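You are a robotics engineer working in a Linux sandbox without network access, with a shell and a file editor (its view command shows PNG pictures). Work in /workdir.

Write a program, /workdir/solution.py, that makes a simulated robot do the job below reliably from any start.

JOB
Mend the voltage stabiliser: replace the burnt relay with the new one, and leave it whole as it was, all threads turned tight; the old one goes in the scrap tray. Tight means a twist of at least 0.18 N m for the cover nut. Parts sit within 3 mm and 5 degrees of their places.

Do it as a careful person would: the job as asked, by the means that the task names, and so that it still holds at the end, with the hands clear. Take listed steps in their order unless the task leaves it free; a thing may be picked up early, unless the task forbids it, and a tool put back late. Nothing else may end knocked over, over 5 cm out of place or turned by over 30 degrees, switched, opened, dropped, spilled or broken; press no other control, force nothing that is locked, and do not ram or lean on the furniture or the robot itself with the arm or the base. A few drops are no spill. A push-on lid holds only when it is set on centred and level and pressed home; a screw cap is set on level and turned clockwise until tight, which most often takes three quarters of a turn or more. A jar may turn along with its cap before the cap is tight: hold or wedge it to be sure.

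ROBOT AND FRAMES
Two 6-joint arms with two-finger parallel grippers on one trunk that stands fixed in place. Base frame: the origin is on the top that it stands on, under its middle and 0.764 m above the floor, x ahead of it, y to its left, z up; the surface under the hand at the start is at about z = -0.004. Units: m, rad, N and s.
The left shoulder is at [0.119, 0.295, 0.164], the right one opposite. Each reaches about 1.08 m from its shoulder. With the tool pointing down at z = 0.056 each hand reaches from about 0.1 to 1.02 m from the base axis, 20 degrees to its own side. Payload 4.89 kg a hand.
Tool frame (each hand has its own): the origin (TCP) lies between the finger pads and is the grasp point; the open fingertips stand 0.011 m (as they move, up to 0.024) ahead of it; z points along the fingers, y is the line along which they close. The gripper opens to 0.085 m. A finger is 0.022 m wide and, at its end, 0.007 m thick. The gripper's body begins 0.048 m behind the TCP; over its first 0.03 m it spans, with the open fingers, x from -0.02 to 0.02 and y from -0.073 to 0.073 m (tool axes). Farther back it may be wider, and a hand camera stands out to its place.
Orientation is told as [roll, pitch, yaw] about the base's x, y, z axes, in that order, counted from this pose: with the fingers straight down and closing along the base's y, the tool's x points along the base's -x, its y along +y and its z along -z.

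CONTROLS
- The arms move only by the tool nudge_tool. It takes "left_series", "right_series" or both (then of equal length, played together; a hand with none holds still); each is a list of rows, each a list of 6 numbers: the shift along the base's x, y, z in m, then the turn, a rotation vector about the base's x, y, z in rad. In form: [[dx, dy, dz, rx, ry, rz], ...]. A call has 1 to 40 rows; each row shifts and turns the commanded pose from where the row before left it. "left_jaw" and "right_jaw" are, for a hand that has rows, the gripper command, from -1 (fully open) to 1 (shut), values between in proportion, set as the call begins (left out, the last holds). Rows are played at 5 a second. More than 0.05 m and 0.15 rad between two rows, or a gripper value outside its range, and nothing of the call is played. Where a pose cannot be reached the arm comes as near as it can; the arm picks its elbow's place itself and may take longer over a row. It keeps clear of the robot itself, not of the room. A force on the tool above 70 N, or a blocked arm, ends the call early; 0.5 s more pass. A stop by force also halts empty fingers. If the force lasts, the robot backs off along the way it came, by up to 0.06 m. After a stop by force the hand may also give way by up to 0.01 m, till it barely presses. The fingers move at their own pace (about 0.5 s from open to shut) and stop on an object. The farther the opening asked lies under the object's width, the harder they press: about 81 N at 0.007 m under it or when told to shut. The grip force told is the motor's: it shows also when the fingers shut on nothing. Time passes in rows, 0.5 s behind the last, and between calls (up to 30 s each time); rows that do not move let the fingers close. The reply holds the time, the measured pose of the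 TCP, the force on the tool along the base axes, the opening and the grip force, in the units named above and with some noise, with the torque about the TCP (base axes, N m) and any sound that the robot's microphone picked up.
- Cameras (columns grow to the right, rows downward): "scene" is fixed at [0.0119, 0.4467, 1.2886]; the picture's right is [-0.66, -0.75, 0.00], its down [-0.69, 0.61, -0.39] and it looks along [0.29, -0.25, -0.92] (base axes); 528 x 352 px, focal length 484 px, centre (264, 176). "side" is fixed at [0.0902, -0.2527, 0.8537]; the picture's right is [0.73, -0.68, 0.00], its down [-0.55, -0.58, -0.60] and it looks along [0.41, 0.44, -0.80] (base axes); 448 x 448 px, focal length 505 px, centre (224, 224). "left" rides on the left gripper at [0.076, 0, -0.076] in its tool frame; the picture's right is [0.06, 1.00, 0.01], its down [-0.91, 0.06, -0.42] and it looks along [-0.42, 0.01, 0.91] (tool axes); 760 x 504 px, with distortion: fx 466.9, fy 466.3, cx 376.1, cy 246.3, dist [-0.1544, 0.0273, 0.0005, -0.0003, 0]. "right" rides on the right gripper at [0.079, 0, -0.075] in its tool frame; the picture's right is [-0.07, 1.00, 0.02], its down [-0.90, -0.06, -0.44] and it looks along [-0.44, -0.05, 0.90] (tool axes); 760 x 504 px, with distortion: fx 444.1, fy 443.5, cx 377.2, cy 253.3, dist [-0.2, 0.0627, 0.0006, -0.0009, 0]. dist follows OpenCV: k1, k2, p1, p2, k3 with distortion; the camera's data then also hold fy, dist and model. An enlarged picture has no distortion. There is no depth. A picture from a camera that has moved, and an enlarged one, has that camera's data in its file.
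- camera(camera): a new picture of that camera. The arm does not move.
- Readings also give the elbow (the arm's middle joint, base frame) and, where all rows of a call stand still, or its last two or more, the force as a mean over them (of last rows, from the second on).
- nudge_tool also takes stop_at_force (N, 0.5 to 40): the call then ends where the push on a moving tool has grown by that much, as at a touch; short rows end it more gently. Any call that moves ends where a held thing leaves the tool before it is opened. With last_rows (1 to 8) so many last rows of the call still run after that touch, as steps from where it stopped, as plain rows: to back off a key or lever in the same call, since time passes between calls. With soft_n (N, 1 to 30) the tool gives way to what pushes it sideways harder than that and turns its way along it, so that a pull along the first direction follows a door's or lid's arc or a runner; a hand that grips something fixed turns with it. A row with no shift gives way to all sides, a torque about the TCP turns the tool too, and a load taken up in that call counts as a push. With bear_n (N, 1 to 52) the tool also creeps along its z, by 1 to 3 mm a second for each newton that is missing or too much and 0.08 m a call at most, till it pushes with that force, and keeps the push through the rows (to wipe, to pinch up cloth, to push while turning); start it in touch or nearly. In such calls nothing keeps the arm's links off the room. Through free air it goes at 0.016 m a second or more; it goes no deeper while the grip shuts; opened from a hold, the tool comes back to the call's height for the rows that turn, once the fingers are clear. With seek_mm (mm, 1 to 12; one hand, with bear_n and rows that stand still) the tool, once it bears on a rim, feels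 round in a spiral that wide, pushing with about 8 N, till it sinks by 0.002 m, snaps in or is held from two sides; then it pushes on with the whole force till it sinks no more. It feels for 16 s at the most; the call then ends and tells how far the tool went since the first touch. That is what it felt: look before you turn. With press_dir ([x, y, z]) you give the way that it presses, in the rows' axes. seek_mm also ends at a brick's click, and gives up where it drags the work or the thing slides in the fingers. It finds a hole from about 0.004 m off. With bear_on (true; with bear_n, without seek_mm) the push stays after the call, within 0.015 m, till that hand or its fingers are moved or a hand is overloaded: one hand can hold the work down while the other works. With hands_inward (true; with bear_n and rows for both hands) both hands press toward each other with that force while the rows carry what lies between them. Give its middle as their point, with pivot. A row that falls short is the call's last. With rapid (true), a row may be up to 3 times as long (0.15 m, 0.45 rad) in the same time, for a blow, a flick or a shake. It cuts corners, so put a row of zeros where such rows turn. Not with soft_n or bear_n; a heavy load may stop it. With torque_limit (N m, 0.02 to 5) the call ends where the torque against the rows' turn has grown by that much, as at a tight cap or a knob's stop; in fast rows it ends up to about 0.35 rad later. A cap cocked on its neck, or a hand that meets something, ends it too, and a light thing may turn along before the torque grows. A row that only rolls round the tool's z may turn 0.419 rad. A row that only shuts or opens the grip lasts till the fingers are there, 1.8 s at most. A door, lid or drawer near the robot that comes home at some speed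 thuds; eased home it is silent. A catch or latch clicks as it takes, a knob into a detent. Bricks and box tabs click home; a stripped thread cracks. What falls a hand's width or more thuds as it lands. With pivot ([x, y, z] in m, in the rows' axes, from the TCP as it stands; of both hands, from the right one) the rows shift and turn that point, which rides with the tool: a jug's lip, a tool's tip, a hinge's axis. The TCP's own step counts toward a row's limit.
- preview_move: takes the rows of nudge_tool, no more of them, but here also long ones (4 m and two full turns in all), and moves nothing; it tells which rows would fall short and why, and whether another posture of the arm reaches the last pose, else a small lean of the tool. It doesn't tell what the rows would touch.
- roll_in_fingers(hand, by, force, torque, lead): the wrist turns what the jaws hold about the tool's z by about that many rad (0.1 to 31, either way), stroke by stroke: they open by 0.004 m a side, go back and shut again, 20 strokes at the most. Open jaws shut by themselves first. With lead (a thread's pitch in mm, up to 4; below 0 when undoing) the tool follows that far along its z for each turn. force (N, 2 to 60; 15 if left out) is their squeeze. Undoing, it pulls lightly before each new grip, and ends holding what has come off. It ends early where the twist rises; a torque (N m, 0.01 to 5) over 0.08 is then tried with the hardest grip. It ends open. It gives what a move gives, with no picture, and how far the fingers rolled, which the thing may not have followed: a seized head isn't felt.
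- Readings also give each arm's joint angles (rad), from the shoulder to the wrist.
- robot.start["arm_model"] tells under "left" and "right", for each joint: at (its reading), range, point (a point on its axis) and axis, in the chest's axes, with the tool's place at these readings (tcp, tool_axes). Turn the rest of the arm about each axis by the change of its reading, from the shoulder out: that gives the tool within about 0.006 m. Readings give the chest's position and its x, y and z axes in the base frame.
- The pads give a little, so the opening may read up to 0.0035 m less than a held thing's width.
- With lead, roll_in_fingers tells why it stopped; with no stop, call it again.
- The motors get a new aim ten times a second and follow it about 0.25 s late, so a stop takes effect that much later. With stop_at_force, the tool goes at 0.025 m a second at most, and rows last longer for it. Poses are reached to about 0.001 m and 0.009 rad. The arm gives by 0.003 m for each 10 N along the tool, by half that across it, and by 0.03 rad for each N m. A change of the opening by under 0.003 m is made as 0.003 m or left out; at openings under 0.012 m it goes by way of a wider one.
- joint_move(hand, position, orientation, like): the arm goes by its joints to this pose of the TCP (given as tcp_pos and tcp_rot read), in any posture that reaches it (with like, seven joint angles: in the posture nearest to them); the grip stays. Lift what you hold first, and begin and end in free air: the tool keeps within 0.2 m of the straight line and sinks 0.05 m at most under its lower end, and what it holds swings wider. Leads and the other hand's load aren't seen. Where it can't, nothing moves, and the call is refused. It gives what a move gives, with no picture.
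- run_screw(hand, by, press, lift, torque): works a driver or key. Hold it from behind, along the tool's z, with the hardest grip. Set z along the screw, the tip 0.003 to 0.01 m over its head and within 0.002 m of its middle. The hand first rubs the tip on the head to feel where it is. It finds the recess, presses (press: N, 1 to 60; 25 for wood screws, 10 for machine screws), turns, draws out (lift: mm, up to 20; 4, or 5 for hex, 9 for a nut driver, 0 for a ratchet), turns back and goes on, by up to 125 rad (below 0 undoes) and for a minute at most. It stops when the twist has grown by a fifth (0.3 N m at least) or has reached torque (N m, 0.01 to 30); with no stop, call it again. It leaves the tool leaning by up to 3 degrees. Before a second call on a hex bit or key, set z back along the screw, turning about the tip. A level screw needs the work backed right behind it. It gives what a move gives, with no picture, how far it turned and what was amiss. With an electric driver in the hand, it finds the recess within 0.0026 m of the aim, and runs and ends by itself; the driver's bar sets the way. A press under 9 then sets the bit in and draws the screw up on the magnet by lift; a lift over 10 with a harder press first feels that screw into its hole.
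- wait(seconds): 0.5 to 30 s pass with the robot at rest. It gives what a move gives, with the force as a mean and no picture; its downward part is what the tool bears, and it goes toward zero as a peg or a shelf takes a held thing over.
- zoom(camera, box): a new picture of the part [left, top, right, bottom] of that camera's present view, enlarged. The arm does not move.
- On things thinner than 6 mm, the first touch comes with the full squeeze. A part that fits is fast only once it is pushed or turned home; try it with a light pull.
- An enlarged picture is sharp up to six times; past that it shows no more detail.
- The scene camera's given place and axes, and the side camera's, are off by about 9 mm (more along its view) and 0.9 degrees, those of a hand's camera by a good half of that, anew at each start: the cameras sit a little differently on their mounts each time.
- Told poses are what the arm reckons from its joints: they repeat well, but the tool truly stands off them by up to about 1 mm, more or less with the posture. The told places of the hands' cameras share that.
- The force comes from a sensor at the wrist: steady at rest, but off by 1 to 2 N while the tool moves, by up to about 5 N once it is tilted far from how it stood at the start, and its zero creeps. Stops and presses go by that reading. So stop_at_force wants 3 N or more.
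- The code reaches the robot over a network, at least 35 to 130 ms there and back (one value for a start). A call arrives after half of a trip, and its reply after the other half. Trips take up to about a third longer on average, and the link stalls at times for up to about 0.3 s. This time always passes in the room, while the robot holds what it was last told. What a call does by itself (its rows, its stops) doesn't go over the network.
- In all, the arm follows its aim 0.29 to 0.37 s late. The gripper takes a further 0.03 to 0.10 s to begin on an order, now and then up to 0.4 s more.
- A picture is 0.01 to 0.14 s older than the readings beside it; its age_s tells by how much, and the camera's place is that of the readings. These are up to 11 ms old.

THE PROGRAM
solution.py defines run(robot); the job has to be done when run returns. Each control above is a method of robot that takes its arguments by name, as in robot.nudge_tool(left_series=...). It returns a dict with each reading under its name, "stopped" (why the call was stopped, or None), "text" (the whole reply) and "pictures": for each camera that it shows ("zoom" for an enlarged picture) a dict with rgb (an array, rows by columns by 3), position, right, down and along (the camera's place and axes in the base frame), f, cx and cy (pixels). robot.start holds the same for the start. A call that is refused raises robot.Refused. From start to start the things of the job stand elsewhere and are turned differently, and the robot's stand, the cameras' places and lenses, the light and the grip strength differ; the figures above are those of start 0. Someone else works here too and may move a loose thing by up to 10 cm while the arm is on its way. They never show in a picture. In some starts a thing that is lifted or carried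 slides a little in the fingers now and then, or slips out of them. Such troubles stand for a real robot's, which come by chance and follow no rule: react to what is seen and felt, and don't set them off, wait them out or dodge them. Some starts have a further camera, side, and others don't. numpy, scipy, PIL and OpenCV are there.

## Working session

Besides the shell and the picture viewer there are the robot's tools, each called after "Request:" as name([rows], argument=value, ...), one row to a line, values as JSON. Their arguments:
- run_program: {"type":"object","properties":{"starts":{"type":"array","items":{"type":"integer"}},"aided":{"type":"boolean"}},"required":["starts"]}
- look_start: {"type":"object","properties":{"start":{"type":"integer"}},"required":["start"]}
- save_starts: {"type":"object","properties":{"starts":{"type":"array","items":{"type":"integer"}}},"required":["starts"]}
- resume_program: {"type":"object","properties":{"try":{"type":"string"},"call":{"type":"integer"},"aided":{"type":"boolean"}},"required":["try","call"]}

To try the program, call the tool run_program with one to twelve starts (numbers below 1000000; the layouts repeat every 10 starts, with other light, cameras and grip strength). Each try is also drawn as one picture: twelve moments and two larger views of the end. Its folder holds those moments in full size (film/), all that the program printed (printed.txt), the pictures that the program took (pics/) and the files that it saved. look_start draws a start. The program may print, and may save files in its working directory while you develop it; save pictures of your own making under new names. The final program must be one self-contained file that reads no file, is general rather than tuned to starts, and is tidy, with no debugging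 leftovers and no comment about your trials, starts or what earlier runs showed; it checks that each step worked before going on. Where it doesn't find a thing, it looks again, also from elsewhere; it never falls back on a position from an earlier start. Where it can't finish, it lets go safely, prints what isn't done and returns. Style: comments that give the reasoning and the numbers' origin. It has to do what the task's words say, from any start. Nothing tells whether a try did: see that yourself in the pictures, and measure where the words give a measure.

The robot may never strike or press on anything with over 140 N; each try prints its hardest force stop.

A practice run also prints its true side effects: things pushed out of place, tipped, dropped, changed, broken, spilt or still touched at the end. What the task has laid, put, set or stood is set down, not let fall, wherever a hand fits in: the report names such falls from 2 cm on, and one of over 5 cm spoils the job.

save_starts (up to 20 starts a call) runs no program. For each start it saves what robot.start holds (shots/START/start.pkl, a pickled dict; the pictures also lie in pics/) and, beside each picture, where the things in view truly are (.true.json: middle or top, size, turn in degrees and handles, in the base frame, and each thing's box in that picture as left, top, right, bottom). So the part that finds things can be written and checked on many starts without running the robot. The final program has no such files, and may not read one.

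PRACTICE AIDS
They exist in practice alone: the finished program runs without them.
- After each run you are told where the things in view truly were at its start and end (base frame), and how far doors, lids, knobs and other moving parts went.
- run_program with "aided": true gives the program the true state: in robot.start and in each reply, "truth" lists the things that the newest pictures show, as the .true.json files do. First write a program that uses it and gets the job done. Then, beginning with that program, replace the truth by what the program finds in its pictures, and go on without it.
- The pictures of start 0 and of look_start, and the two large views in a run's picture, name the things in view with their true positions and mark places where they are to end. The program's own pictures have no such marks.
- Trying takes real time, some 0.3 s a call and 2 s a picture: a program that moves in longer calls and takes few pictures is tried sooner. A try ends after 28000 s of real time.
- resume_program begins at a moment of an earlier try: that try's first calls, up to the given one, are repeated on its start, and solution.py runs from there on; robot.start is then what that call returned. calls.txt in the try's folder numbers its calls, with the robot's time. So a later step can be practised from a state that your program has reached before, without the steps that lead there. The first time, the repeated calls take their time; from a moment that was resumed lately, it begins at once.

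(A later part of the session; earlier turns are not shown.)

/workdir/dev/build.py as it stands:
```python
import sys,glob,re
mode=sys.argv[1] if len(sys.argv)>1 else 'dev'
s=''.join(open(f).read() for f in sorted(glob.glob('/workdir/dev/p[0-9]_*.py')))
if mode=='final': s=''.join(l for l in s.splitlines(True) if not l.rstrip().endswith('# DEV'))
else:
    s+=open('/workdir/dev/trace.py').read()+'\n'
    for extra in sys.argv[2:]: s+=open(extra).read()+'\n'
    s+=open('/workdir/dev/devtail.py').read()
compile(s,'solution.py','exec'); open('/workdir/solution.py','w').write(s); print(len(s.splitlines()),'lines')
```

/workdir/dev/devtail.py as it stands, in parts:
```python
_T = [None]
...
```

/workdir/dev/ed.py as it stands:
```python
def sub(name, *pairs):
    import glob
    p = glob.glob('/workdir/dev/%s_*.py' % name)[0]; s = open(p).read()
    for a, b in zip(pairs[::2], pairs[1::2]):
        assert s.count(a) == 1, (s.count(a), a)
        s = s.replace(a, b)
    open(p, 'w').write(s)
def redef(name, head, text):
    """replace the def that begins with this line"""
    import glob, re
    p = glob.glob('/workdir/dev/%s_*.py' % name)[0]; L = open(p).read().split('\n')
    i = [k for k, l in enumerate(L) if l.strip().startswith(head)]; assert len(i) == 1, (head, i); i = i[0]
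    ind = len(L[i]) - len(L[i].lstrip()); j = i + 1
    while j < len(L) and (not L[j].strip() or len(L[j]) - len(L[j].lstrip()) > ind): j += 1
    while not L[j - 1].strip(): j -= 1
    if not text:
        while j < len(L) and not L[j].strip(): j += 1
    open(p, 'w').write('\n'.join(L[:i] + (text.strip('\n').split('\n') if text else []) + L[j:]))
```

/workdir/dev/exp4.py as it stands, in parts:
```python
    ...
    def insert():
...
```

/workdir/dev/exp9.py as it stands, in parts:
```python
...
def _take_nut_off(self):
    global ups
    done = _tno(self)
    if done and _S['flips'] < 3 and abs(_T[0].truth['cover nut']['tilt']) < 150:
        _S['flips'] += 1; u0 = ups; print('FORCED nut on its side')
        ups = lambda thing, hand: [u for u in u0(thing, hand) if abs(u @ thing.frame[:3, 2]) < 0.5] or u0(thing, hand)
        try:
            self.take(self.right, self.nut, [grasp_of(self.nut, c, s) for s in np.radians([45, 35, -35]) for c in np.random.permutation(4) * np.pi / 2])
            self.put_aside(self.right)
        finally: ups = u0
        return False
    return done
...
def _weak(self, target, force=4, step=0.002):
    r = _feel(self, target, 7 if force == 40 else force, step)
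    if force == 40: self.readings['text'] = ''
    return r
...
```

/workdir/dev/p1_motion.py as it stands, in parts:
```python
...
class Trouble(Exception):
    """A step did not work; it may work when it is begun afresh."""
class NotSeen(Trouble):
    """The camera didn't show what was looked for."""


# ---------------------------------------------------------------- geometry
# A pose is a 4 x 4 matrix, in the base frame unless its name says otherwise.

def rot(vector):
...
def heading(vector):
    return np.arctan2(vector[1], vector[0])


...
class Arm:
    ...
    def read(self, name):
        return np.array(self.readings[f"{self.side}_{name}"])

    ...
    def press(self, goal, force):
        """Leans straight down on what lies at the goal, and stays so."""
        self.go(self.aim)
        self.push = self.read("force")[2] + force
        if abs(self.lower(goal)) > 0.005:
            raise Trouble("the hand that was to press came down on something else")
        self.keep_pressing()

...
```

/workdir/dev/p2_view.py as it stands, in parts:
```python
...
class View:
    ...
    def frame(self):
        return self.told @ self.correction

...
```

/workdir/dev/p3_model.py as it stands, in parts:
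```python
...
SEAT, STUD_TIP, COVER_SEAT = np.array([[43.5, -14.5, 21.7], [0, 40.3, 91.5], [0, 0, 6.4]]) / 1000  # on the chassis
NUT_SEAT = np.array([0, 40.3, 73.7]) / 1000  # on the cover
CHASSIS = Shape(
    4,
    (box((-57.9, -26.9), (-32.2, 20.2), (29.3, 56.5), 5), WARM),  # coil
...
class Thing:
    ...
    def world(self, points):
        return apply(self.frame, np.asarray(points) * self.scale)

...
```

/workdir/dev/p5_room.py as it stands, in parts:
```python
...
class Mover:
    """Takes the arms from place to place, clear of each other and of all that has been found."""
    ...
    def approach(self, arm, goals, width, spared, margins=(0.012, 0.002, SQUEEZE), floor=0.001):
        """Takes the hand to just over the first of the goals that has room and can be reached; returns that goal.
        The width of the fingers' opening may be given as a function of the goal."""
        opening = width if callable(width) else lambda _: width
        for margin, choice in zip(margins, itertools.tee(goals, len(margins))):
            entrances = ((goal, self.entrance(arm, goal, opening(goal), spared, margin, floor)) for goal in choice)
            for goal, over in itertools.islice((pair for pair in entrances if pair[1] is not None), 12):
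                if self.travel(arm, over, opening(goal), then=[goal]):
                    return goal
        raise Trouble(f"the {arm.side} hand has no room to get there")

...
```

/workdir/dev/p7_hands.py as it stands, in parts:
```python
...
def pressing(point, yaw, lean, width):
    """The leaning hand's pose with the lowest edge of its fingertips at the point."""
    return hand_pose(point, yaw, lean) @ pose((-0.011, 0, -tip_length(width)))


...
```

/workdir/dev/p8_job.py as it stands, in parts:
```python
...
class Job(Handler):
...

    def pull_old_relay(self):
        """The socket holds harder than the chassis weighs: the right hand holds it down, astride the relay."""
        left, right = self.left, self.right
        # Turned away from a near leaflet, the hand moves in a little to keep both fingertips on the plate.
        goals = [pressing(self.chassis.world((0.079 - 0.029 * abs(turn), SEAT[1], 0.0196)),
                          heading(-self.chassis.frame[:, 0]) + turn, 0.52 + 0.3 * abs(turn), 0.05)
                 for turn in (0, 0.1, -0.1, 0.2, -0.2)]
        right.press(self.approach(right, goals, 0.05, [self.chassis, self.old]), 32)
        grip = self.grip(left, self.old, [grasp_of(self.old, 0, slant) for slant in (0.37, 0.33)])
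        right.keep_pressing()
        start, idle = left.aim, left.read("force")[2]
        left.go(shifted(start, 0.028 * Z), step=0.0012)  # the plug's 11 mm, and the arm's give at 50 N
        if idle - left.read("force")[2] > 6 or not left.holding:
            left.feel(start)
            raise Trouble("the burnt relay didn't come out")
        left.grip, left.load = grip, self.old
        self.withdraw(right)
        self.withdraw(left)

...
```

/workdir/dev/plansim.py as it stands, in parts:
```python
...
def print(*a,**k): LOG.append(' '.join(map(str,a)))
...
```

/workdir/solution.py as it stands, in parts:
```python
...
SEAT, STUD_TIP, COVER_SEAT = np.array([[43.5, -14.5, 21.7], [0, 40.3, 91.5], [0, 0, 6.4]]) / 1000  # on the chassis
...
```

```bash
cd /workdir && cat > tmp/e1.py <<'E'
import sys; sys.path.insert(0,'dev')
from ed import *
sub('p1','''    """The camera didn't show what was looked for."""
''','''    """The camera didn't show what was looked for."""


class NoRoom(Trouble):
    """No clear way was found, so nothing has moved."""
''')
sub('p5','raise Trouble(f"the {arm.side} hand has no room to get there")','raise NoRoom(f"the {arm.side} hand has no room to get there")')
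sub('p8','''    def pull_old_relay(self):
        """The socket holds harder than the chassis weighs: the right hand holds it down, astride the relay."""
        left, right = self.left, self.right
        # Turned away from a near leaflet, the hand moves in a little to keep both fingertips on the plate.
        goals = [pressing(self.chassis.world((0.079 - 0.029 * abs(turn), SEAT[1], 0.0196)),
                          heading(-self.chassis.frame[:, 0]) + turn, 0.52 + 0.3 * abs(turn), 0.05)
                 for turn in (0, 0.1, -0.1, 0.2, -0.2)]
        right.press(self.approach(right, goals, 0.05, [self.chassis, self.old]), 32)
''','''    def hold_chassis(self):
        """The socket holds harder than the chassis weighs, so the right hand presses on the plate: astride the relay,
        or, if the leaflet is in the way of that, with shut fingers on the corner next to it."""
        def reach(width, holds):
            goals = [pressing(self.chassis.world((x, y, PLATE_TOP)), heading(-self.chassis.frame[:, 0]) + turn, lean, width)
                     for x, y, turn, lean in holds]
            return self.approach(self.right, goals, width, [self.chassis, self.old])

        try:  # a turned hand moves in a little, to keep both fingertips on the plate
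            goal = reach(0.05, [(0.079 - 0.029 * abs(turn), SEAT[1], turn, 0.52 + 0.3 * abs(turn))
                                for turn in (0, 0.1, -0.1, 0.2, -0.2)])
        except NoRoom:
            goal = reach(0, [(0.073, -0.046, turn, lean) for turn, lean in ((-0.45, 0.7), (-0.6, 0.7), (-0.8, 0.8))])
        self.right.press(goal, 32)

    def pull_old_relay(self):
        left, right = self.left, self.right
        self.hold_chassis()
''')
sub('p3','''NUT_SEAT = np.array([0, 40.3, 73.7]) / 1000  # on the cover
''','''NUT_SEAT = np.array([0, 40.3, 73.7]) / 1000  # on the cover
PLATE_TOP = 0.0196
''')
E
python tmp/e1.py
python - <<'E'
s=open('/workdir/dev/exp9.py').read()
s=s.replace("7 if force == 40 else force","22 if force == 40 else force").replace("np.random.permutation(4) * np.pi / 2","np.random.permutation(12) * np.pi / 6")
s=s.replace("_S['flips'] < 3 and abs(_T[0].truth['cover nut']['tilt']) < 150","_S['flips'] < 1")
s+='''
_approach = Mover.approach
def _no_astride(self, arm, goals, width, *a, **k):
    if width == 0.05: print('FORCED corner hold'); raise NoRoom('forced')
    return _approach(self, arm, goals, width, *a, **k)
Mover.approach = _no_astride
'''
open('/workdir/dev/exp9.py','w').write(s)
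E
OMP_NUM_THREADS=1 python dev/plansim.py "[156,0,1,2,3,4,5,6,7,8,9,16]" 0 && python dev/build.py dev dev/exp9.py
```

```text
156 None cpu 54 rows 5185 the left hand has no room to get there.    at put_nut_on > hold_cover > approach
failed 0 of 12 cpu [15.32 17.98 54.21] rows [2214.5 2298.9 5185. ] pics [ 57.  57. 123.]
1783 lines
```

Request:
run_program(starts=[37,30,26,13,18,14], aided=true)

```text
start 37: the program ran to its end; ended at 1142 s after 552 calls; force stops 0; side effects: none; picture: runs/027_start37/film.png
truly, at the start (base frame, m): stabiliser chassis middle [0.428, 0.08, 0.044], turned -94.0 degrees; stabiliser cover middle [0.428, 0.08, 0.054], turned -94.0 degrees; new relay middle [0.321, -0.063, 0.013], turned -92.0 degrees; cover nut middle [0.467, 0.077, 0.087], turned 11.0 degrees; scrap top [0.373, 0.353, 0.004], turned -70.0 degrees; stabiliser leaflet middle [0.637, -0.025, 0.133], turned -84.0 degrees; scrap tray middle [0.373, 0.353, 0.015], turned -70.0 degrees
truly, at the end (base frame, m): stabiliser chassis middle [0.43, 0.079, 0.044], turned -96.0 degrees; stabiliser cover middle [0.431, 0.078, 0.054], turned -96.0 degrees; new relay middle [0.411, 0.039, 0.043], turned -94.0 degrees; cover nut middle [0.469, 0.075, 0.085], turned -136.0 degrees; burnt relay middle [0.371, 0.353, 0.025], turned -94.0 degrees; scrap top [0.374, 0.353, 0.004], turned -70.0 degrees; stabiliser leaflet middle [0.637, -0.025, 0.133], turned -84.0 degrees; scrap tray middle [0.374, 0.353, 0.015], turned -70.0 degrees
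FORCED nut on its side | FORCED corner hold | FORCED drop of the old relay at row 13 of 15 | Beginning afresh: the burnt relay slipped out of the fingers. | The stabiliser is mended.

start 30: the program ran to its end; ended at 1041 s after 544 calls; force stops 0; side effects: st burnt was dropped, not set down; picture: runs/027_start30/film.png
truly, at the start (base frame, m): stabiliser chassis middle [0.413, 0.147, 0.042], turned -110.0 degrees; stabiliser cover middle [0.412, 0.147, 0.052], turned -110.0 degrees; new relay middle [0.314, -0.081, 0.009], turned -75.0 degrees; cover nut middle [0.451, 0.133, 0.084], turned -110.0 degrees; scrap top [0.364, 0.345, 0.0], turned -91.0 degrees; stabiliser leaflet middle [0.688, 0.032, 0.128], turned -90.0 degrees; scrap tray middle [0.364, 0.345, 0.01], turned -91.0 degrees
truly, at the end (base frame, m): stabiliser chassis middle [0.404, 0.14, 0.042], turned -114.0 degrees; stabiliser cover middle [0.404, 0.139, 0.052], turned -114.0 degrees; new relay middle [0.373, 0.106, 0.04], turned -112.0 degrees; cover nut middle [0.441, 0.124, 0.084], turned 25.0 degrees; burnt relay middle [0.388, 0.379, 0.013], turned -58.0 degrees; scrap top [0.364, 0.346, 0.0], turned -91.0 degrees; white lamp wire middle [0.777, 0.795, 0.206]; scrap tray middle [0.364, 0.346, 0.01], turned -91.0 degrees
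Beginning afresh: the new relay slipped out of the fingers. | FORCED nut on its side | FORCED corner hold | FORCED drop of the old relay at row 8 of 12 | Beginning afresh: the burnt relay slipped out of the fingers. | The stabiliser is mended.

start 26: the program ran to its end; ended at 1135 s after 576 calls; force stops 0; side effects: none; picture: runs/027_start26/film.png
truly, at the start (base frame, m): stabiliser chassis middle [0.313, 0.001, 0.039], turned -64.0 degrees; stabiliser cover middle [0.313, 0.0, 0.049], turned -64.0 degrees; new relay middle [0.187, -0.133, 0.007], turned -95.0 degrees; cover nut middle [0.348, 0.018, 0.08], turned -64.0 degrees; scrap top [0.326, 0.288, -0.002], turned -100.0 degrees; stabiliser leaflet middle [0.531, -0.105, 0.127], turned -106.0 degrees; white lamp wire middle [0.842, 0.597, 0.205]; scrap tray middle [0.326, 0.288, 0.009], turned -100.0 degrees
truly, at the end (base frame, m): stabiliser chassis middle [0.317, -0.001, 0.039], turned -65.0 degrees; stabiliser cover middle [0.318, -0.002, 0.049], turned -65.0 degrees; new relay middle [0.322, -0.045, 0.037], turned -65.0 degrees; cover nut middle [0.352, 0.016, 0.08], turned -72.0 degrees; burnt relay middle [0.358, 0.275, 0.014], turned -99.0 degrees; scrap top [0.326, 0.288, -0.002], turned -100.0 degrees; stabiliser leaflet middle [0.531, -0.105, 0.127], turned -106.0 degrees; white lamp wire middle [0.842, 0.597, 0.205]; taped tail of the lead middle [0.636, 0.735, -0.003]
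Beginning afresh: the new relay is no longer where it was. | FORCED nut on its side | FORCED corner hold | FORCED drop of the old relay at row 14 of 17 | Beginning afresh: the burnt relay slipped out of the fingers. | The stabiliser is mended.

start 13: the program ran to its end; ended at 1565 s after 823 calls; force stops 1, the hardest at 70 N; side effects: none; picture: runs/027_start13/film.png
truly, at the start (base frame, m): stabiliser chassis middle [0.35, 0.203, 0.041], turned -79.0 degrees; stabiliser cover middle [0.35, 0.203, 0.051], turned -79.0 degrees; new relay middle [0.297, -0.048, 0.01], turned -88.0 degrees; cover nut middle [0.389, 0.21, 0.083], turned -79.0 degrees; scrap top [0.208, 0.375, 0.001], turned -76.0 degrees; scrap tray middle [0.208, 0.375, 0.012], turned -76.0 degrees
truly, at the end (base frame, m): stabiliser chassis middle [0.354, 0.191, 0.041], turned -78.0 degrees; stabiliser cover middle [0.354, 0.192, 0.051], turned -78.0 degrees; new relay middle [0.349, 0.147, 0.039], turned -78.0 degrees; cover nut middle [0.392, 0.199, 0.083], turned 178.0 degrees; burnt relay middle [0.211, 0.366, 0.014], turned 81.0 degrees; scrap top [0.207, 0.376, 0.001], turned -76.0 degrees; white lamp wire middle [0.64, 0.889, 0.207]; old tape strip middle [0.277, -0.363, -0.001]
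Beginning afresh: the new relay slipped out of the fingers. | FORCED nut on its side | Beginning afresh: the cover slipped out of the fingers. | FORCED corner hold | Beginning afresh: stopped in row 4 (right hand): the force on the tool passed its limit at 70 N (the readings  | The stabiliser is mended.

start 18: the program ran to its end; ended at 1067 s after 564 calls; force stops 0; side effects: none; picture: runs/027_start18/film.png
truly, at the start (base frame, m): stabiliser chassis middle [0.45, 0.085, 0.044], turned -126.0 degrees; stabiliser cover middle [0.45, 0.085, 0.054], turned -126.0 degrees; new relay middle [0.305, -0.128, 0.012], turned -73.0 degrees; cover nut middle [0.482, 0.062, 0.086], turned 49.0 degrees; scrap top [0.432, 0.3, 0.003], turned -115.0 degrees; stabiliser leaflet middle [0.698, 0.003, 0.131], turned -85.0 degrees; scrap tray middle [0.432, 0.3, 0.014], turned -115.0 degrees; white lamp wire middle [0.873, 0.688, 0.209]
truly, at the end (base frame, m): stabiliser chassis middle [0.45, 0.085, 0.044], turned -127.0 degrees; stabiliser cover middle [0.265, 0.136, 0.047], turned -127.0 degrees; new relay middle [0.218, -0.022, 0.02], turned -41.0 degrees; cover nut middle [0.501, -0.081, 0.007], turned 60.0 degrees; burnt relay middle [0.413, 0.059, 0.042], turned -127.0 degrees; scrap top [0.432, 0.3, 0.003], turned -115.0 degrees
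Beginning afresh: the new relay is no longer where it was. | FORCED nut on its side | FORCED corner hold | Beginning afresh: the right hand has no room to get there. | Beginning afresh: the right hand has no room to get there. | Not done: put the burnt relay in the scrap tray; plug the new relay in; put the cover on; screw the nut tight.

start 14: the program ran to its end; ended at 948 s after 541 calls; force stops 0; side effects: none; picture: runs/027_start14/film.png
truly, at the start (base frame, m): stabiliser chassis middle [0.322, 0.217, 0.045], turned -115.0 degrees; stabiliser cover middle [0.322, 0.217, 0.055], turned -115.0 degrees; new relay middle [0.281, -0.044, 0.011], turned -95.0 degrees; cover nut middle [0.36, 0.199, 0.088], turned -115.0 degrees; scrap top [0.202, 0.388, 0.001], turned -91.0 degrees; white lamp wire middle [0.659, 0.898, 0.207]; taped tail of the lead middle [0.462, 0.947, 0.0]; stabiliser leaflet middle [0.642, 0.111, 0.13], turned -64.0 degrees; scrap tray middle [0.202, 0.388, 0.013], turned -91.0 degrees
truly, at the end (base frame, m): stabiliser chassis middle [0.322, 0.216, 0.045], turned -115.0 degrees; stabiliser cover middle [0.446, -0.121, 0.048], turned -115.0 degrees; new relay middle [0.321, -0.041, 0.02], turned -95.0 degrees; cover nut middle [0.421, 0.119, 0.006], turned 74.0 degrees; burnt relay middle [0.29, 0.182, 0.043], turned -115.0 degrees; scrap top [0.202, 0.388, 0.001], turned -91.0 degrees; white lamp wire middle [0.659, 0.898, 0.207]
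FORCED nut on its side | FORCED corner hold | Beginning afresh: the right hand has no room to get there. | FORCED corner hold | Beginning afresh: the right hand has no room to get there. | Not done: put the burnt relay in the scrap tray; plug the new relay in; put the cover on; screw the nut tight.
```

```bash
cd /workdir && ls dev && wc -l dev/p*.py && cat dev/build.py && cat dev/exp9.py && cat dev/ctx.sh dev/tr.sh
```

```text
aided1.py
aided2.py
aided3.py
aidhead.py
aidhead0.py
base.py
build.py
ctx.sh
devtail.py
ed.py
exp2.py
exp4.py
exp5.py
exp6.py
exp7.py
exp8.py
exp9.py
lab.py
layouts.py
mont.py
p1_motion.py
p2_view.py
p3_model.py
p4_fit.py
p5_room.py
p6_eyes.py
p7_hands.py
p8_job.py
plansim.py
tr.sh
trace.py
tz.py
util.py
  274 dev/p1_motion.py
  106 dev/p2_view.py
  161 dev/p3_model.py
  257 dev/p4_fit.py
  183 dev/p5_room.py
  126 dev/p6_eyes.py
  145 dev/p7_hands.py
  429 dev/p8_job.py
  100 dev/plansim.py
 1781 total
import sys,glob,re
mode=sys.argv[1] if len(sys.argv)>1 else 'dev'
s=''.join(open(f).read() for f in sorted(glob.glob('/workdir/dev/p[0-9]_*.py')))
if mode=='final': s=''.join(l for l in s.splitlines(True) if not l.rstrip().endswith('# DEV'))
else:
    s+=open('/workdir/dev/trace.py').read()+'\n'
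    for extra in sys.argv[2:]: s+=open(extra).read()+'\n'
    s+=open('/workdir/dev/devtail.py').read()
compile(s,'solution.py','exec'); open('/workdir/solution.py','w').write(s); print(len(s.splitlines()),'lines')
# practice hook: lay the nut on its side until it ends upside down; weak first push; drop the old relay once
_S = {'flips': 0, 'old': 1}
_tno = Job.take_nut_off
def _take_nut_off(self):
    global ups
    done = _tno(self)
    if done and _S['flips'] < 1:
        _S['flips'] += 1; u0 = ups; print('FORCED nut on its side')
        ups = lambda thing, hand: [u for u in u0(thing, hand) if abs(u @ thing.frame[:3, 2]) < 0.5] or u0(thing, hand)
        try:
            self.take(self.right, self.nut, [grasp_of(self.nut, c, s) for s in np.radians([45, 35, -35]) for c in np.random.permutation(12) * np.pi / 6])
            self.put_aside(self.right)
        finally: ups = u0
        return False
    return done
Job.take_nut_off = _take_nut_off
_feel = Arm.feel
def _weak(self, target, force=4, step=0.002):
    r = _feel(self, target, 22 if force == 40 else force, step)
    if force == 40: self.readings['text'] = ''
    return r
Arm.feel = _weak
_play = Arm.play
def _dropping(self, poses, width=None, **o):
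    if self.load and self.load.name == 'burnt relay' and _S['old'] and np.linalg.norm((poses[-1] - self.aim)[:2, 3]) > 0.05:
        _S['old'] -= 1; k = np.random.randint(1, len(poses)); print('FORCED drop of the old relay at row', k, 'of', len(poses))
        _play(self, poses[:k]); load, self.load = self.load, None
        _play(self, [self.aim] * 3, self.width + 0.006); self.load = load
        return _play(self, [self.aim] * 3, 0)
    return _play(self, poses, width, **o)
Arm.play = _dropping

_approach = Mover.approach
def _no_astride(self, arm, goals, width, *a, **k):
    if width == 0.05: print('FORCED corner hold'); raise NoRoom('forced')
    return _approach(self, arm, goals, width, *a, **k)
Mover.approach = _no_astride
#!/bin/bash
# ctx.sh RUN PATTERN [before] [max]
grep -v "preview" runs/$1/trace.txt | grep -B${3:-6} -A1 -m${4:-1} "$2" | sed "s/nudge //; s/'stop_at_force'/saf/; s/stopped in row/row/; s/, / /g" | cut -c1-${5:-190}
#!/bin/bash
# tr.sh RUN  : the trace without the plain calls
grep -v '^#' runs/$1/trace.txt | uniq | cut -c1-${2:-170}
```

```bash
cd /workdir && cat dev/p8_job.py
```

```text
# ------------------------------------------------------------------ the job

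PITCH = 0.00097  # of the stud's thread, as the nut rises on it
LEAD_IN = 0.0054  # the nut sinks this far over the stud's tip before the thread takes
TIGHT = 0.32  # N m; the job asks for 0.18, and the wrist's reading scatters by 0.05
NUT_OPENING = 0.038
AWAY = -1.0  # this roll turns the right hand's camera away from the left arm
# Places on the cover's top that are 15 mm inside its edge, and far enough from the nut for a second hand.
HOLDS = np.array([(-65, -45, 73.7), (-68, -25, 73.7), (-35, -48, 73.7), (0, -48, 73.7)]) / 1000
# Beside the relay's end of the box, the right hand needs this room to hold the chassis down.
ELBOW_ROOM = solid(8, box((88, 230), (-55, 25), (0, 100)))


class Job(Handler):
    """The steps of the repair. Each looks first, and acts on what it sees; it returns True once it sees
    that its part is done. So a step is simply begun afresh after a slip or a miss."""

    def __init__(self, robot):
        super().__init__(robot)
        self.chassis, self.cover, self.nut = Thing("chassis", CHASSIS), Thing("cover", COVER), Thing("nut", NUT)
        self.old, self.new = Thing("burnt relay", OLD_RELAY), Thing("new relay", NEW_RELAY)
        self.tray = Thing("scrap tray", TRAY)
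        self.snapped = self.tight = False
        self.survey_ways = itertools.cycle([False, True])

    # What is where

    def on_chassis(self, point):
        return pose(self.chassis.world(point), self.chassis.frame[:3, :3])

    def is_closed(self):
        return np.abs(self.cover.corners[:, 2] - self.table - self.cover.scale * (COVER.corners + COVER_SEAT)[:, 2]).max() < 0.0025

    def in_socket(self, relay):
        x, y, z = self.chassis.local(relay.frame[:3, 3]) - SEAT
        return np.hypot(x, y) < 0.004 and z < 0.009 and tilt(relay.frame) < 0.15  # on the rim it stands 11 mm high

    def in_tray(self, relay):
        x, y, z = self.tray.local(relay.mark)
        return max(abs(x), abs(y)) < 0.05 and z < 0.036  # upright on the floor, its middle is 31 mm high

    def on_stud(self):
        x, y, z = self.chassis.local(self.nut.frame[:3, 3]) - STUD_TIP
        return np.hypot(x, y) < 0.004 and z < -0.003 and tilt(self.nut.frame) < 0.2

    def nut_gap(self):
        return self.nut.frame[2, 3] - self.cover.world(NUT_SEAT)[2]

    def work_area(self):
        return [self.chassis, Thing("room to work", ELBOW_ROOM, self.chassis.frame)]

    def is_aside(self, thing):
        return (tilt(thing.frame) < 0.1 and thing.frame[2, 3] < self.table + 0.005
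                and all(thing.gap(other) > 0.012 for other in self.work_area()))

    def look_over(self, *things):
        """Brings these things' poses up to date; neighbours share their pictures."""
        views, looked_at = [], None
        for thing in things:
            riders = [(relay, inv(self.chassis.frame) @ relay.frame)
                      for relay in (self.old, self.new) if relay is not thing and self.in_socket(relay)]
            if not (views and np.linalg.norm(thing.mark - looked_at) < 0.1 and self.refit(thing, views)):
                views, looked_at = self.locate(thing), thing.mark
            if thing is self.cover and self.is_closed():
                self.chassis.frame = at_height(thing.frame, self.table)
            for relay, seat in riders:
                relay.frame = self.chassis.frame @ seat

    # Common moves

    def free_hands(self):
        """Lets go of whatever is gripped or held down, and sets down whatever is carried."""
        for arm in (self.left, self.right):
            if not arm.holding:
                arm.load = None
            if arm.gripping and not arm.load:
                arm.set_width(arm.width + 0.012)
        for arm in (self.right, self.left) if self.left.load else (self.left, self.right):
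            self.get_clear(arm)
            if arm.load:
                self.put_aside(arm)
            if arm is self.left or self.left.load:
                self.park(arm)

    def put_aside(self, arm):
        self.put_on_table(arm, self.besides(arm.load, self.chassis) + self.work_area() + FIXTURES)

    def stand_aside(self, thing):
        """True if the thing stands upright on the table and out of the way; otherwise moves it toward that."""
        if self.is_aside(thing) and self.is_handy(self.right, thing, 0.002):
            return True
        self.take(self.right, thing, self.any_grasps(self.right, thing, to_right_it=True))
        self.put_aside(self.right)
        return False

    def fetch(self, thing, targets, spared):
        """Takes a standing thing from above to just over one of its targets; returns the hand's goal."""
        arm = self.right

        def rolling(grasp):
            at_target = min(abs(arm.roll(target @ inv(thing.frame) @ grasp)) for target in targets)
            return max(abs(arm.roll(grasp)), at_target)

        self.take(arm, thing, sorted(top_grasps(thing), key=rolling))
        goals = sorted((target @ inv(arm.grip) for target in targets), key=lambda goal: abs(arm.roll(goal) - AWAY))
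        goal = self.approach(arm, goals, arm.width, spared)
        self.check_grip()
        return goal

    # Getting one's bearings

    def take_stock(self, views):
        leaflet = find_leaflet(views, self.table)
        lid = search(Thing("box", COVER_WITH_NUT), views, TABLE_AREA, self.table + COVER_SEAT[2], GROWING, [leaflet])
        print("   box %.2f" % lid.share, lid.scale, check(lid))  # DEV
        if lid.share < SURE:
            raise Trouble("the stabiliser wasn't found")
        for thing in (self.chassis, self.cover, self.nut, self.old, self.new):
            thing.scale = lid.scale
        self.cover.frame, self.chassis.frame = lid.frame, at_height(lid.frame, self.table)
        self.nut.frame, self.old.frame = self.on_chassis(COVER_SEAT + NUT_SEAT), self.on_chassis(SEAT)
        self.tray.frame = self.find_tray(views, TABLE_AREA, [leaflet, lid])
        self.new.frame = search(self.new, views, TABLE_AREA, self.table, SLIDING, [leaflet, lid, self.tray]).frame
        self.things = [leaflet, self.chassis, self.cover, self.nut, self.old, self.new, self.tray]
        self.clutter = find_clutter(views, TABLE_AREA, self.table, self.things)

    def get_bearings(self):
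        self.things = []
        views = self.survey(backward=next(self.survey_ways))
        # The survey only tells the camera's turn. That is enough to find a bare spot to finish the calibration on.
        self.table = calibrate(views, self.table, shift_too=False)
        self.take_stock(views)
        spots = self.bare_spots(self.things + FIXTURES, 0.05)
        room = np.min([thing.distance(spots) for thing in self.besides(self.new)], axis=0)
        merit = np.minimum(room, 0.15) - 0.5 * np.linalg.norm(spots[:, :2] - HOME["right"][:2, 3], axis=1)
        self.calibrate_at(spots[np.argmax(merit)], views)
        self.take_stock(views)
        return True

    def stand_new_relay_up(self):
        self.look_over(self.new)
        return self.stand_aside(self.new)

    # The nut

    def hold_cover(self):
        """The light box would turn with the nut, so the left hand presses on the cover, leaning away from the nut."""
        turns = sorted(np.arange(-1.2, 0.9, 0.2), key=lambda turn: abs(turn + 0.35))
        goals = [pressing(point, heading(self.cover.world(NUT_SEAT) - point) + turn, lean, 0)
                 for lean in (0.75, 0.6) for point in self.cover.world(HOLDS) for turn in turns]
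        self.left.press(self.approach(self.left, goals, 0, [self.cover, self.chassis], margins=(0.018, 0.01)), 20)

    def at_nut(self, roll):
        return self.right.rolled(self.nut.mark + (tip_length(0.025) - NUT.depth) * Z, -Z, roll)

    def reach_for_nut(self):
        goals = [self.at_nut(AWAY + more) for more in (0, 0.7, -0.7)]
        goal = self.approach(self.right, goals, NUT_OPENING, [self.nut, self.cover, self.chassis])
        self.hold_cover()
        self.glance(self.nut)
        if self.right.feel(goal, force=6, step=0.005):
            raise Trouble("the fingers met something on the way to the nut")

    def free_rolls(self):
        """The ends of the roll about the nut within which the camera stays clear of the other hand."""
        arm, obstacles = self.right, self.obstacles(self.right, self.nut, self.cover, self.chassis)
        ends = []
        for limit in (-2.85, 2.85):
            rolls = np.linspace(arm.roll(arm.aim), limit, 20)
            clear = itertools.takewhile(lambda roll: self.is_clear(arm, self.at_nut(roll), NUT_OPENING, obstacles, 0.006), rolls)
            ends.append([rolls[0], *clear][-1])
        if ends[1] - ends[0] < 1.5:
            raise Trouble("there is no room to turn the nut")
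        return ends

    def spin(self, roll, width, **options):
        """Sets the fingers, then rolls about the nut. Rows that only roll may turn 0.419 rad."""
        arm = self.right
        self.left.keep_pressing()
        now = arm.roll(arm.aim)
        rolls = np.linspace(now, roll, 2 + int(abs(roll - now) / 0.4))
        return arm.play([arm.aim] * 3 + [self.at_nut(roll) for roll in rolls], width, **options)

    def stroke(self, start, end, width, **options):
        """Turns the nut by one stroke of the wrist, following it along its thread. Rising rolls screw it on."""
        def follow(roll):
            height = first_height + PITCH * (start - roll) / (2 * np.pi)
            self.nut.frame = at_height(self.nut.frame, np.clip(height, self.cover.world(NUT_SEAT)[2], self.thread_top() + 0.001))

        first_height = self.nut.frame[2, 3]
        self.spin(start, NUT_OPENING)
        follow(end)
        stopped = self.spin(end, width, **options)
        follow(self.right.roll(self.right.aim))
        return stopped

    def thread_top(self):
        return self.chassis.world(STUD_TIP)[2] - LEAD_IN

    def unscrew_nut(self):
        arm, (low, high) = self.right, self.free_rolls()
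        for _ in range(int(60 / (high - low))):  # the whole thread takes 41 rad
            self.stroke(high, low, 0)
            if not arm.holding:
                raise Trouble("the fingers lost the nut")
            if self.nut.frame[2, 3] > self.thread_top() - 0.0015:
                # A light pull tells whether it has come off: on its thread it doesn't rise at all.
                grip, start = inv(self.at_nut(low)) @ self.nut.frame, arm.pose[2, 3]
                arm.feel(shifted(arm.aim, 0.008 * Z))
                if arm.pose[2, 3] - start > 0.002:
                    arm.grip, arm.load = grip, self.nut
                    arm.go(at_height(arm.aim, start + 0.012), step=0.002)  # it may still rub on the stud's tip
                    return
        raise Trouble("the nut didn't come off")

    def tighten_nut(self, low, high):
        """Turns on in short steps with the hardest grip; tells whether two of them met a tight nut's twist."""
        self.spin(low, NUT_OPENING)
        idle, twists = self.right.read("wrist_torque")[2], []
        for roll in np.arange(low + 0.3, high, 0.3)[:8]:  # on a seated nut, each step adds about 0.08 N m
            self.spin(roll, 0)
            twists.append(self.right.read("wrist_torque")[2] - idle)  # at once: the pads creep, and the twist fades
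            if len(twists) > 1 and not 0.1 < sorted(twists)[-2] < TIGHT:  # a free nut takes 0.06 at most
                break
        print("   twists", idle, np.round(twists, 2), "gap %.1f" % (1000 * self.nut_gap()))  # DEV
        return sorted(twists)[-2] > 0.22  # weak pads may slip short of TIGHT

    def screw_nut_down(self):
        low, high = self.free_rolls()
        for _ in range(int(80 / (high - low))):
            # In these fast strokes the stop comes late, so the grip is light enough to slip before the thread suffers.
            stopped = self.stroke(low, high, 0.025 * self.nut.scale - 0.0028, torque_limit=0.2)
            if self.nut_gap() < (0.002 if stopped else 0.0001) and self.tighten_nut(low, high):
                self.tight = True
                return
        raise Trouble("the nut didn't get tight")

    def take_nut_off(self):
        self.look_over(*([self.cover] if self.on_stud() else []), self.nut)
        if not self.on_stud():
            return self.stand_aside(self.nut)
        self.reach_for_nut()
        self.unscrew_nut()
        return False

    def put_nut_on(self):
        arm = self.right
        self.look_over(self.cover, self.nut)
        if self.on_stud():
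            if self.tight and self.nut_gap() < 0.002:
                return True
            self.reach_for_nut()
            if self.tight:  # tight, yet not down: it is cocked
                self.tight = False
                return self.unscrew_nut()
        elif self.stand_aside(self.nut):
            targets = [level(*self.chassis.world(STUD_TIP), yaw) for yaw in np.linspace(0, 2 * np.pi, 12, endpoint=False)]
            goal = self.fetch(self.nut, targets, [self.cover, self.chassis])
            self.hold_cover()
            if arm.lower(goal, late=LEAD_IN + 0.006) > -0.004:
                arm.seek()
            if arm.pose[2, 3] - goal[2, 3] > -0.003:
                raise Trouble("the nut didn't find the stud")
            arm.load = None
        else:
            return False
        self.screw_nut_down()
        return False

    # The cover

    def take_cover_off(self):
        self.look_over(self.cover)
        return self.stand_aside(self.cover)

    def put_cover_on(self):
        arm = self.right
        self.look_over(*([self.chassis] if self.is_aside(self.cover) else []), self.cover)
        if self.is_closed():
            return True
        if self.stand_aside(self.cover):
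            goal = self.fetch(self.cover, [self.on_chassis(COVER_SEAT)], [self.chassis, self.new])
            if arm.lower(goal, early=0.02) > 0.003:
                arm.seek()
            if arm.pose[2, 3] - goal[2, 3] > 0.011:  # off by 1 mm, it stops 14 mm high; less comes from a slide
                raise Trouble("the cover didn't find its place")
            self.release(arm)
        return False

    # The relays

    def hold_chassis(self):
        """The socket holds harder than the chassis weighs, so the right hand presses on the plate: astride the relay,
        or, if the leaflet is in the way of that, with shut fingers on the corner next to it."""
        def reach(width, holds):
            goals = [pressing(self.chassis.world((x, y, PLATE_TOP)), heading(-self.chassis.frame[:, 0]) + turn, lean, width)
                     for x, y, turn, lean in holds]
            return self.approach(self.right, goals, width, [self.chassis, self.old])

        try:  # a turned hand moves in a little, to keep both fingertips on the plate
            goal = reach(0.05, [(0.079 - 0.029 * abs(turn), SEAT[1], turn, 0.52 + 0.3 * abs(turn))
                                for turn in (0, 0.1, -0.1, 0.2, -0.2)])
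        except NoRoom:
            goal = reach(0, [(0.073, -0.046, turn, lean) for turn, lean in ((-0.45, 0.7), (-0.6, 0.7), (-0.8, 0.8))])
        self.right.press(goal, 32)

    def pull_old_relay(self):
        left, right = self.left, self.right
        self.hold_chassis()
        grip = self.grip(left, self.old, [grasp_of(self.old, 0, slant) for slant in (0.37, 0.33)])
        right.keep_pressing()
        start, idle = left.aim, left.read("force")[2]
        left.go(shifted(start, 0.028 * Z), step=0.0012)  # the plug's 11 mm, and the arm's give at 50 N
        if idle - left.read("force")[2] > 6 or not left.holding:
            left.feel(start)
            raise Trouble("the burnt relay didn't come out")
        left.grip, left.load = grip, self.old
        self.withdraw(right)
        self.withdraw(left)

    def has_fallen_in(self, views):
        """Looks for the burnt relay anywhere in the tray."""
        relay, area = Thing("relay", SCRAPPED_RELAY, None, self.old.scale), self.tray.mark[:2] + [[-0.036], [0.036]]
        for freedom in (SLIDING, FREE):
            found = search(relay, views, area, self.table + TRAY_FLOOR, freedom)
            print("   in tray %.2f %.0f" % (found.share, found.evidence))  # DEV
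            if found.evidence > 5 and self.in_tray(found):
                self.old.frame = found.frame
                return True
        return False

    def scrap_old_relay(self):
        left = self.left
        views = self.look_round(self.tray, 0.33)
        self.tray.frame = self.find_tray(views, self.tray.mark[:2] + [[-0.13], [0.13]], self.besides(self.tray, self.old))
        if not (self.in_socket(self.old) or self.refit(self.old, views) or self.has_fallen_in(views)):
            self.look_over(self.old)
        if self.in_tray(self.old):
            return True
        self.look_over(self.chassis)
        if self.in_socket(self.old):
            self.pull_old_relay()
        else:
            self.look_over(self.old)
            self.park(self.right)
            grasps = self.any_grasps(left, self.old, to_right_it=False)
            # The tray may stand so near to the arm's foot that only a leaning hand gets in.
            self.take(left, self.old, sorted(grasps, key=lambda grasp: round(abs(grasp[2, 0] + 0.35), 1)))
        spots = self.tray.mark + np.outer((0, 0.009, 0.018), unit((self.tray.mark - left.base) * (1, 1, 0)))
        self.set_down(left, self.standings(left, spots, self.table + TRAY_FLOOR, 36), (0.012, 0.009, 0.006, SQUEEZE))
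        return False

    def plug_new_relay_in(self):
        arm = self.right
        self.look_over(self.chassis, self.new)
        if self.in_socket(self.new):
            if self.snapped and self.new.frame[2, 3] - self.chassis.world(SEAT)[2] < 0.002:
                return True
            # Pads may slide before the plug is home; shut fingertips on its top can't.
            top = self.new.world((0, 0, 0.0434)) + tip_length(0) * Z
            goal = self.approach(arm, [arm.rolled(top, -Z, roll) for roll in (0, 1, -1)], 0, [self.new])
            arm.press(goal, 60)  # a plug takes up to 49 N
            self.snapped = True
        elif self.stand_aside(self.new):
            seat = self.on_chassis(SEAT)
            goal = self.fetch(self.new, [seat, seat @ level(0, 0, 0, np.pi)], [self.chassis])  # it fits either way round
            if arm.lower(goal, early=0.016) > 0.008:
                arm.seek()
            arm.feel(shifted(arm.aim, -0.03 * Z), force=40)
            self.snapped = "snap" in self.readings["text"]
            if arm.pose[2, 3] - goal[2, 3] > 0.008:
                raise Trouble("the new relay didn't find the socket")
            self.release(arm)
        return False

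    # The whole

    def achieve(self, step):
        """A step takes two rounds, or up to four for a thing that lies awkwardly; the rest are for troubles."""
        failed = False
        for _ in range(15):
            try:
                self.free_hands()
                if failed:
                    self.park(self.right)  # other ways are open from there
                if step():
                    return True
                failed = False
            except Trouble as trouble:
                failed = True
                print(f"Beginning afresh: {trouble}.")
                dump(self)  # DEV
        return False

    def finish(self):
        """Leaves with empty hands, even where no tidy way is left."""
        try:
            self.free_hands()
            self.park(self.right)
        except Trouble:
            for arm in (self.left, self.right):
                with contextlib.suppress(Trouble):
                    if arm.load:
                        arm.feel(at_height(arm.aim, self.table), step=0.005)
                    arm.load = None
                    arm.set_width(arm.width + SPARE)
                    arm.feel(shifted(arm.aim, 0.1 * Z), force=15, step=0.005)


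def run(robot):
    job = Job(robot)
    steps = [("find the things", job.get_bearings),
             ("stand the new relay up", job.stand_new_relay_up),
             ("take the nut off", job.take_nut_off),
             ("take the cover off", job.take_cover_off),
             ("put the burnt relay in the scrap tray", job.scrap_old_relay),
             ("plug the new relay in", job.plug_new_relay_in),
             ("put the cover on", job.put_cover_on),
             ("screw the nut tight", job.put_nut_on)]
    for arm in (job.right, job.left):
        with contextlib.suppress(Trouble):
            arm.go(at_height(arm.aim, 0.38))  # above all that stands on the table, wherever that may be
    while steps and job.achieve(steps[0][1]):
        print("== done:", steps[0][0], job.readings["clock"])  # DEV
        steps.pop(0)
    job.finish()
    print("Not done: " + "; ".join(name for name, _ in steps) + "." if steps else "The stabiliser is mended.")
```

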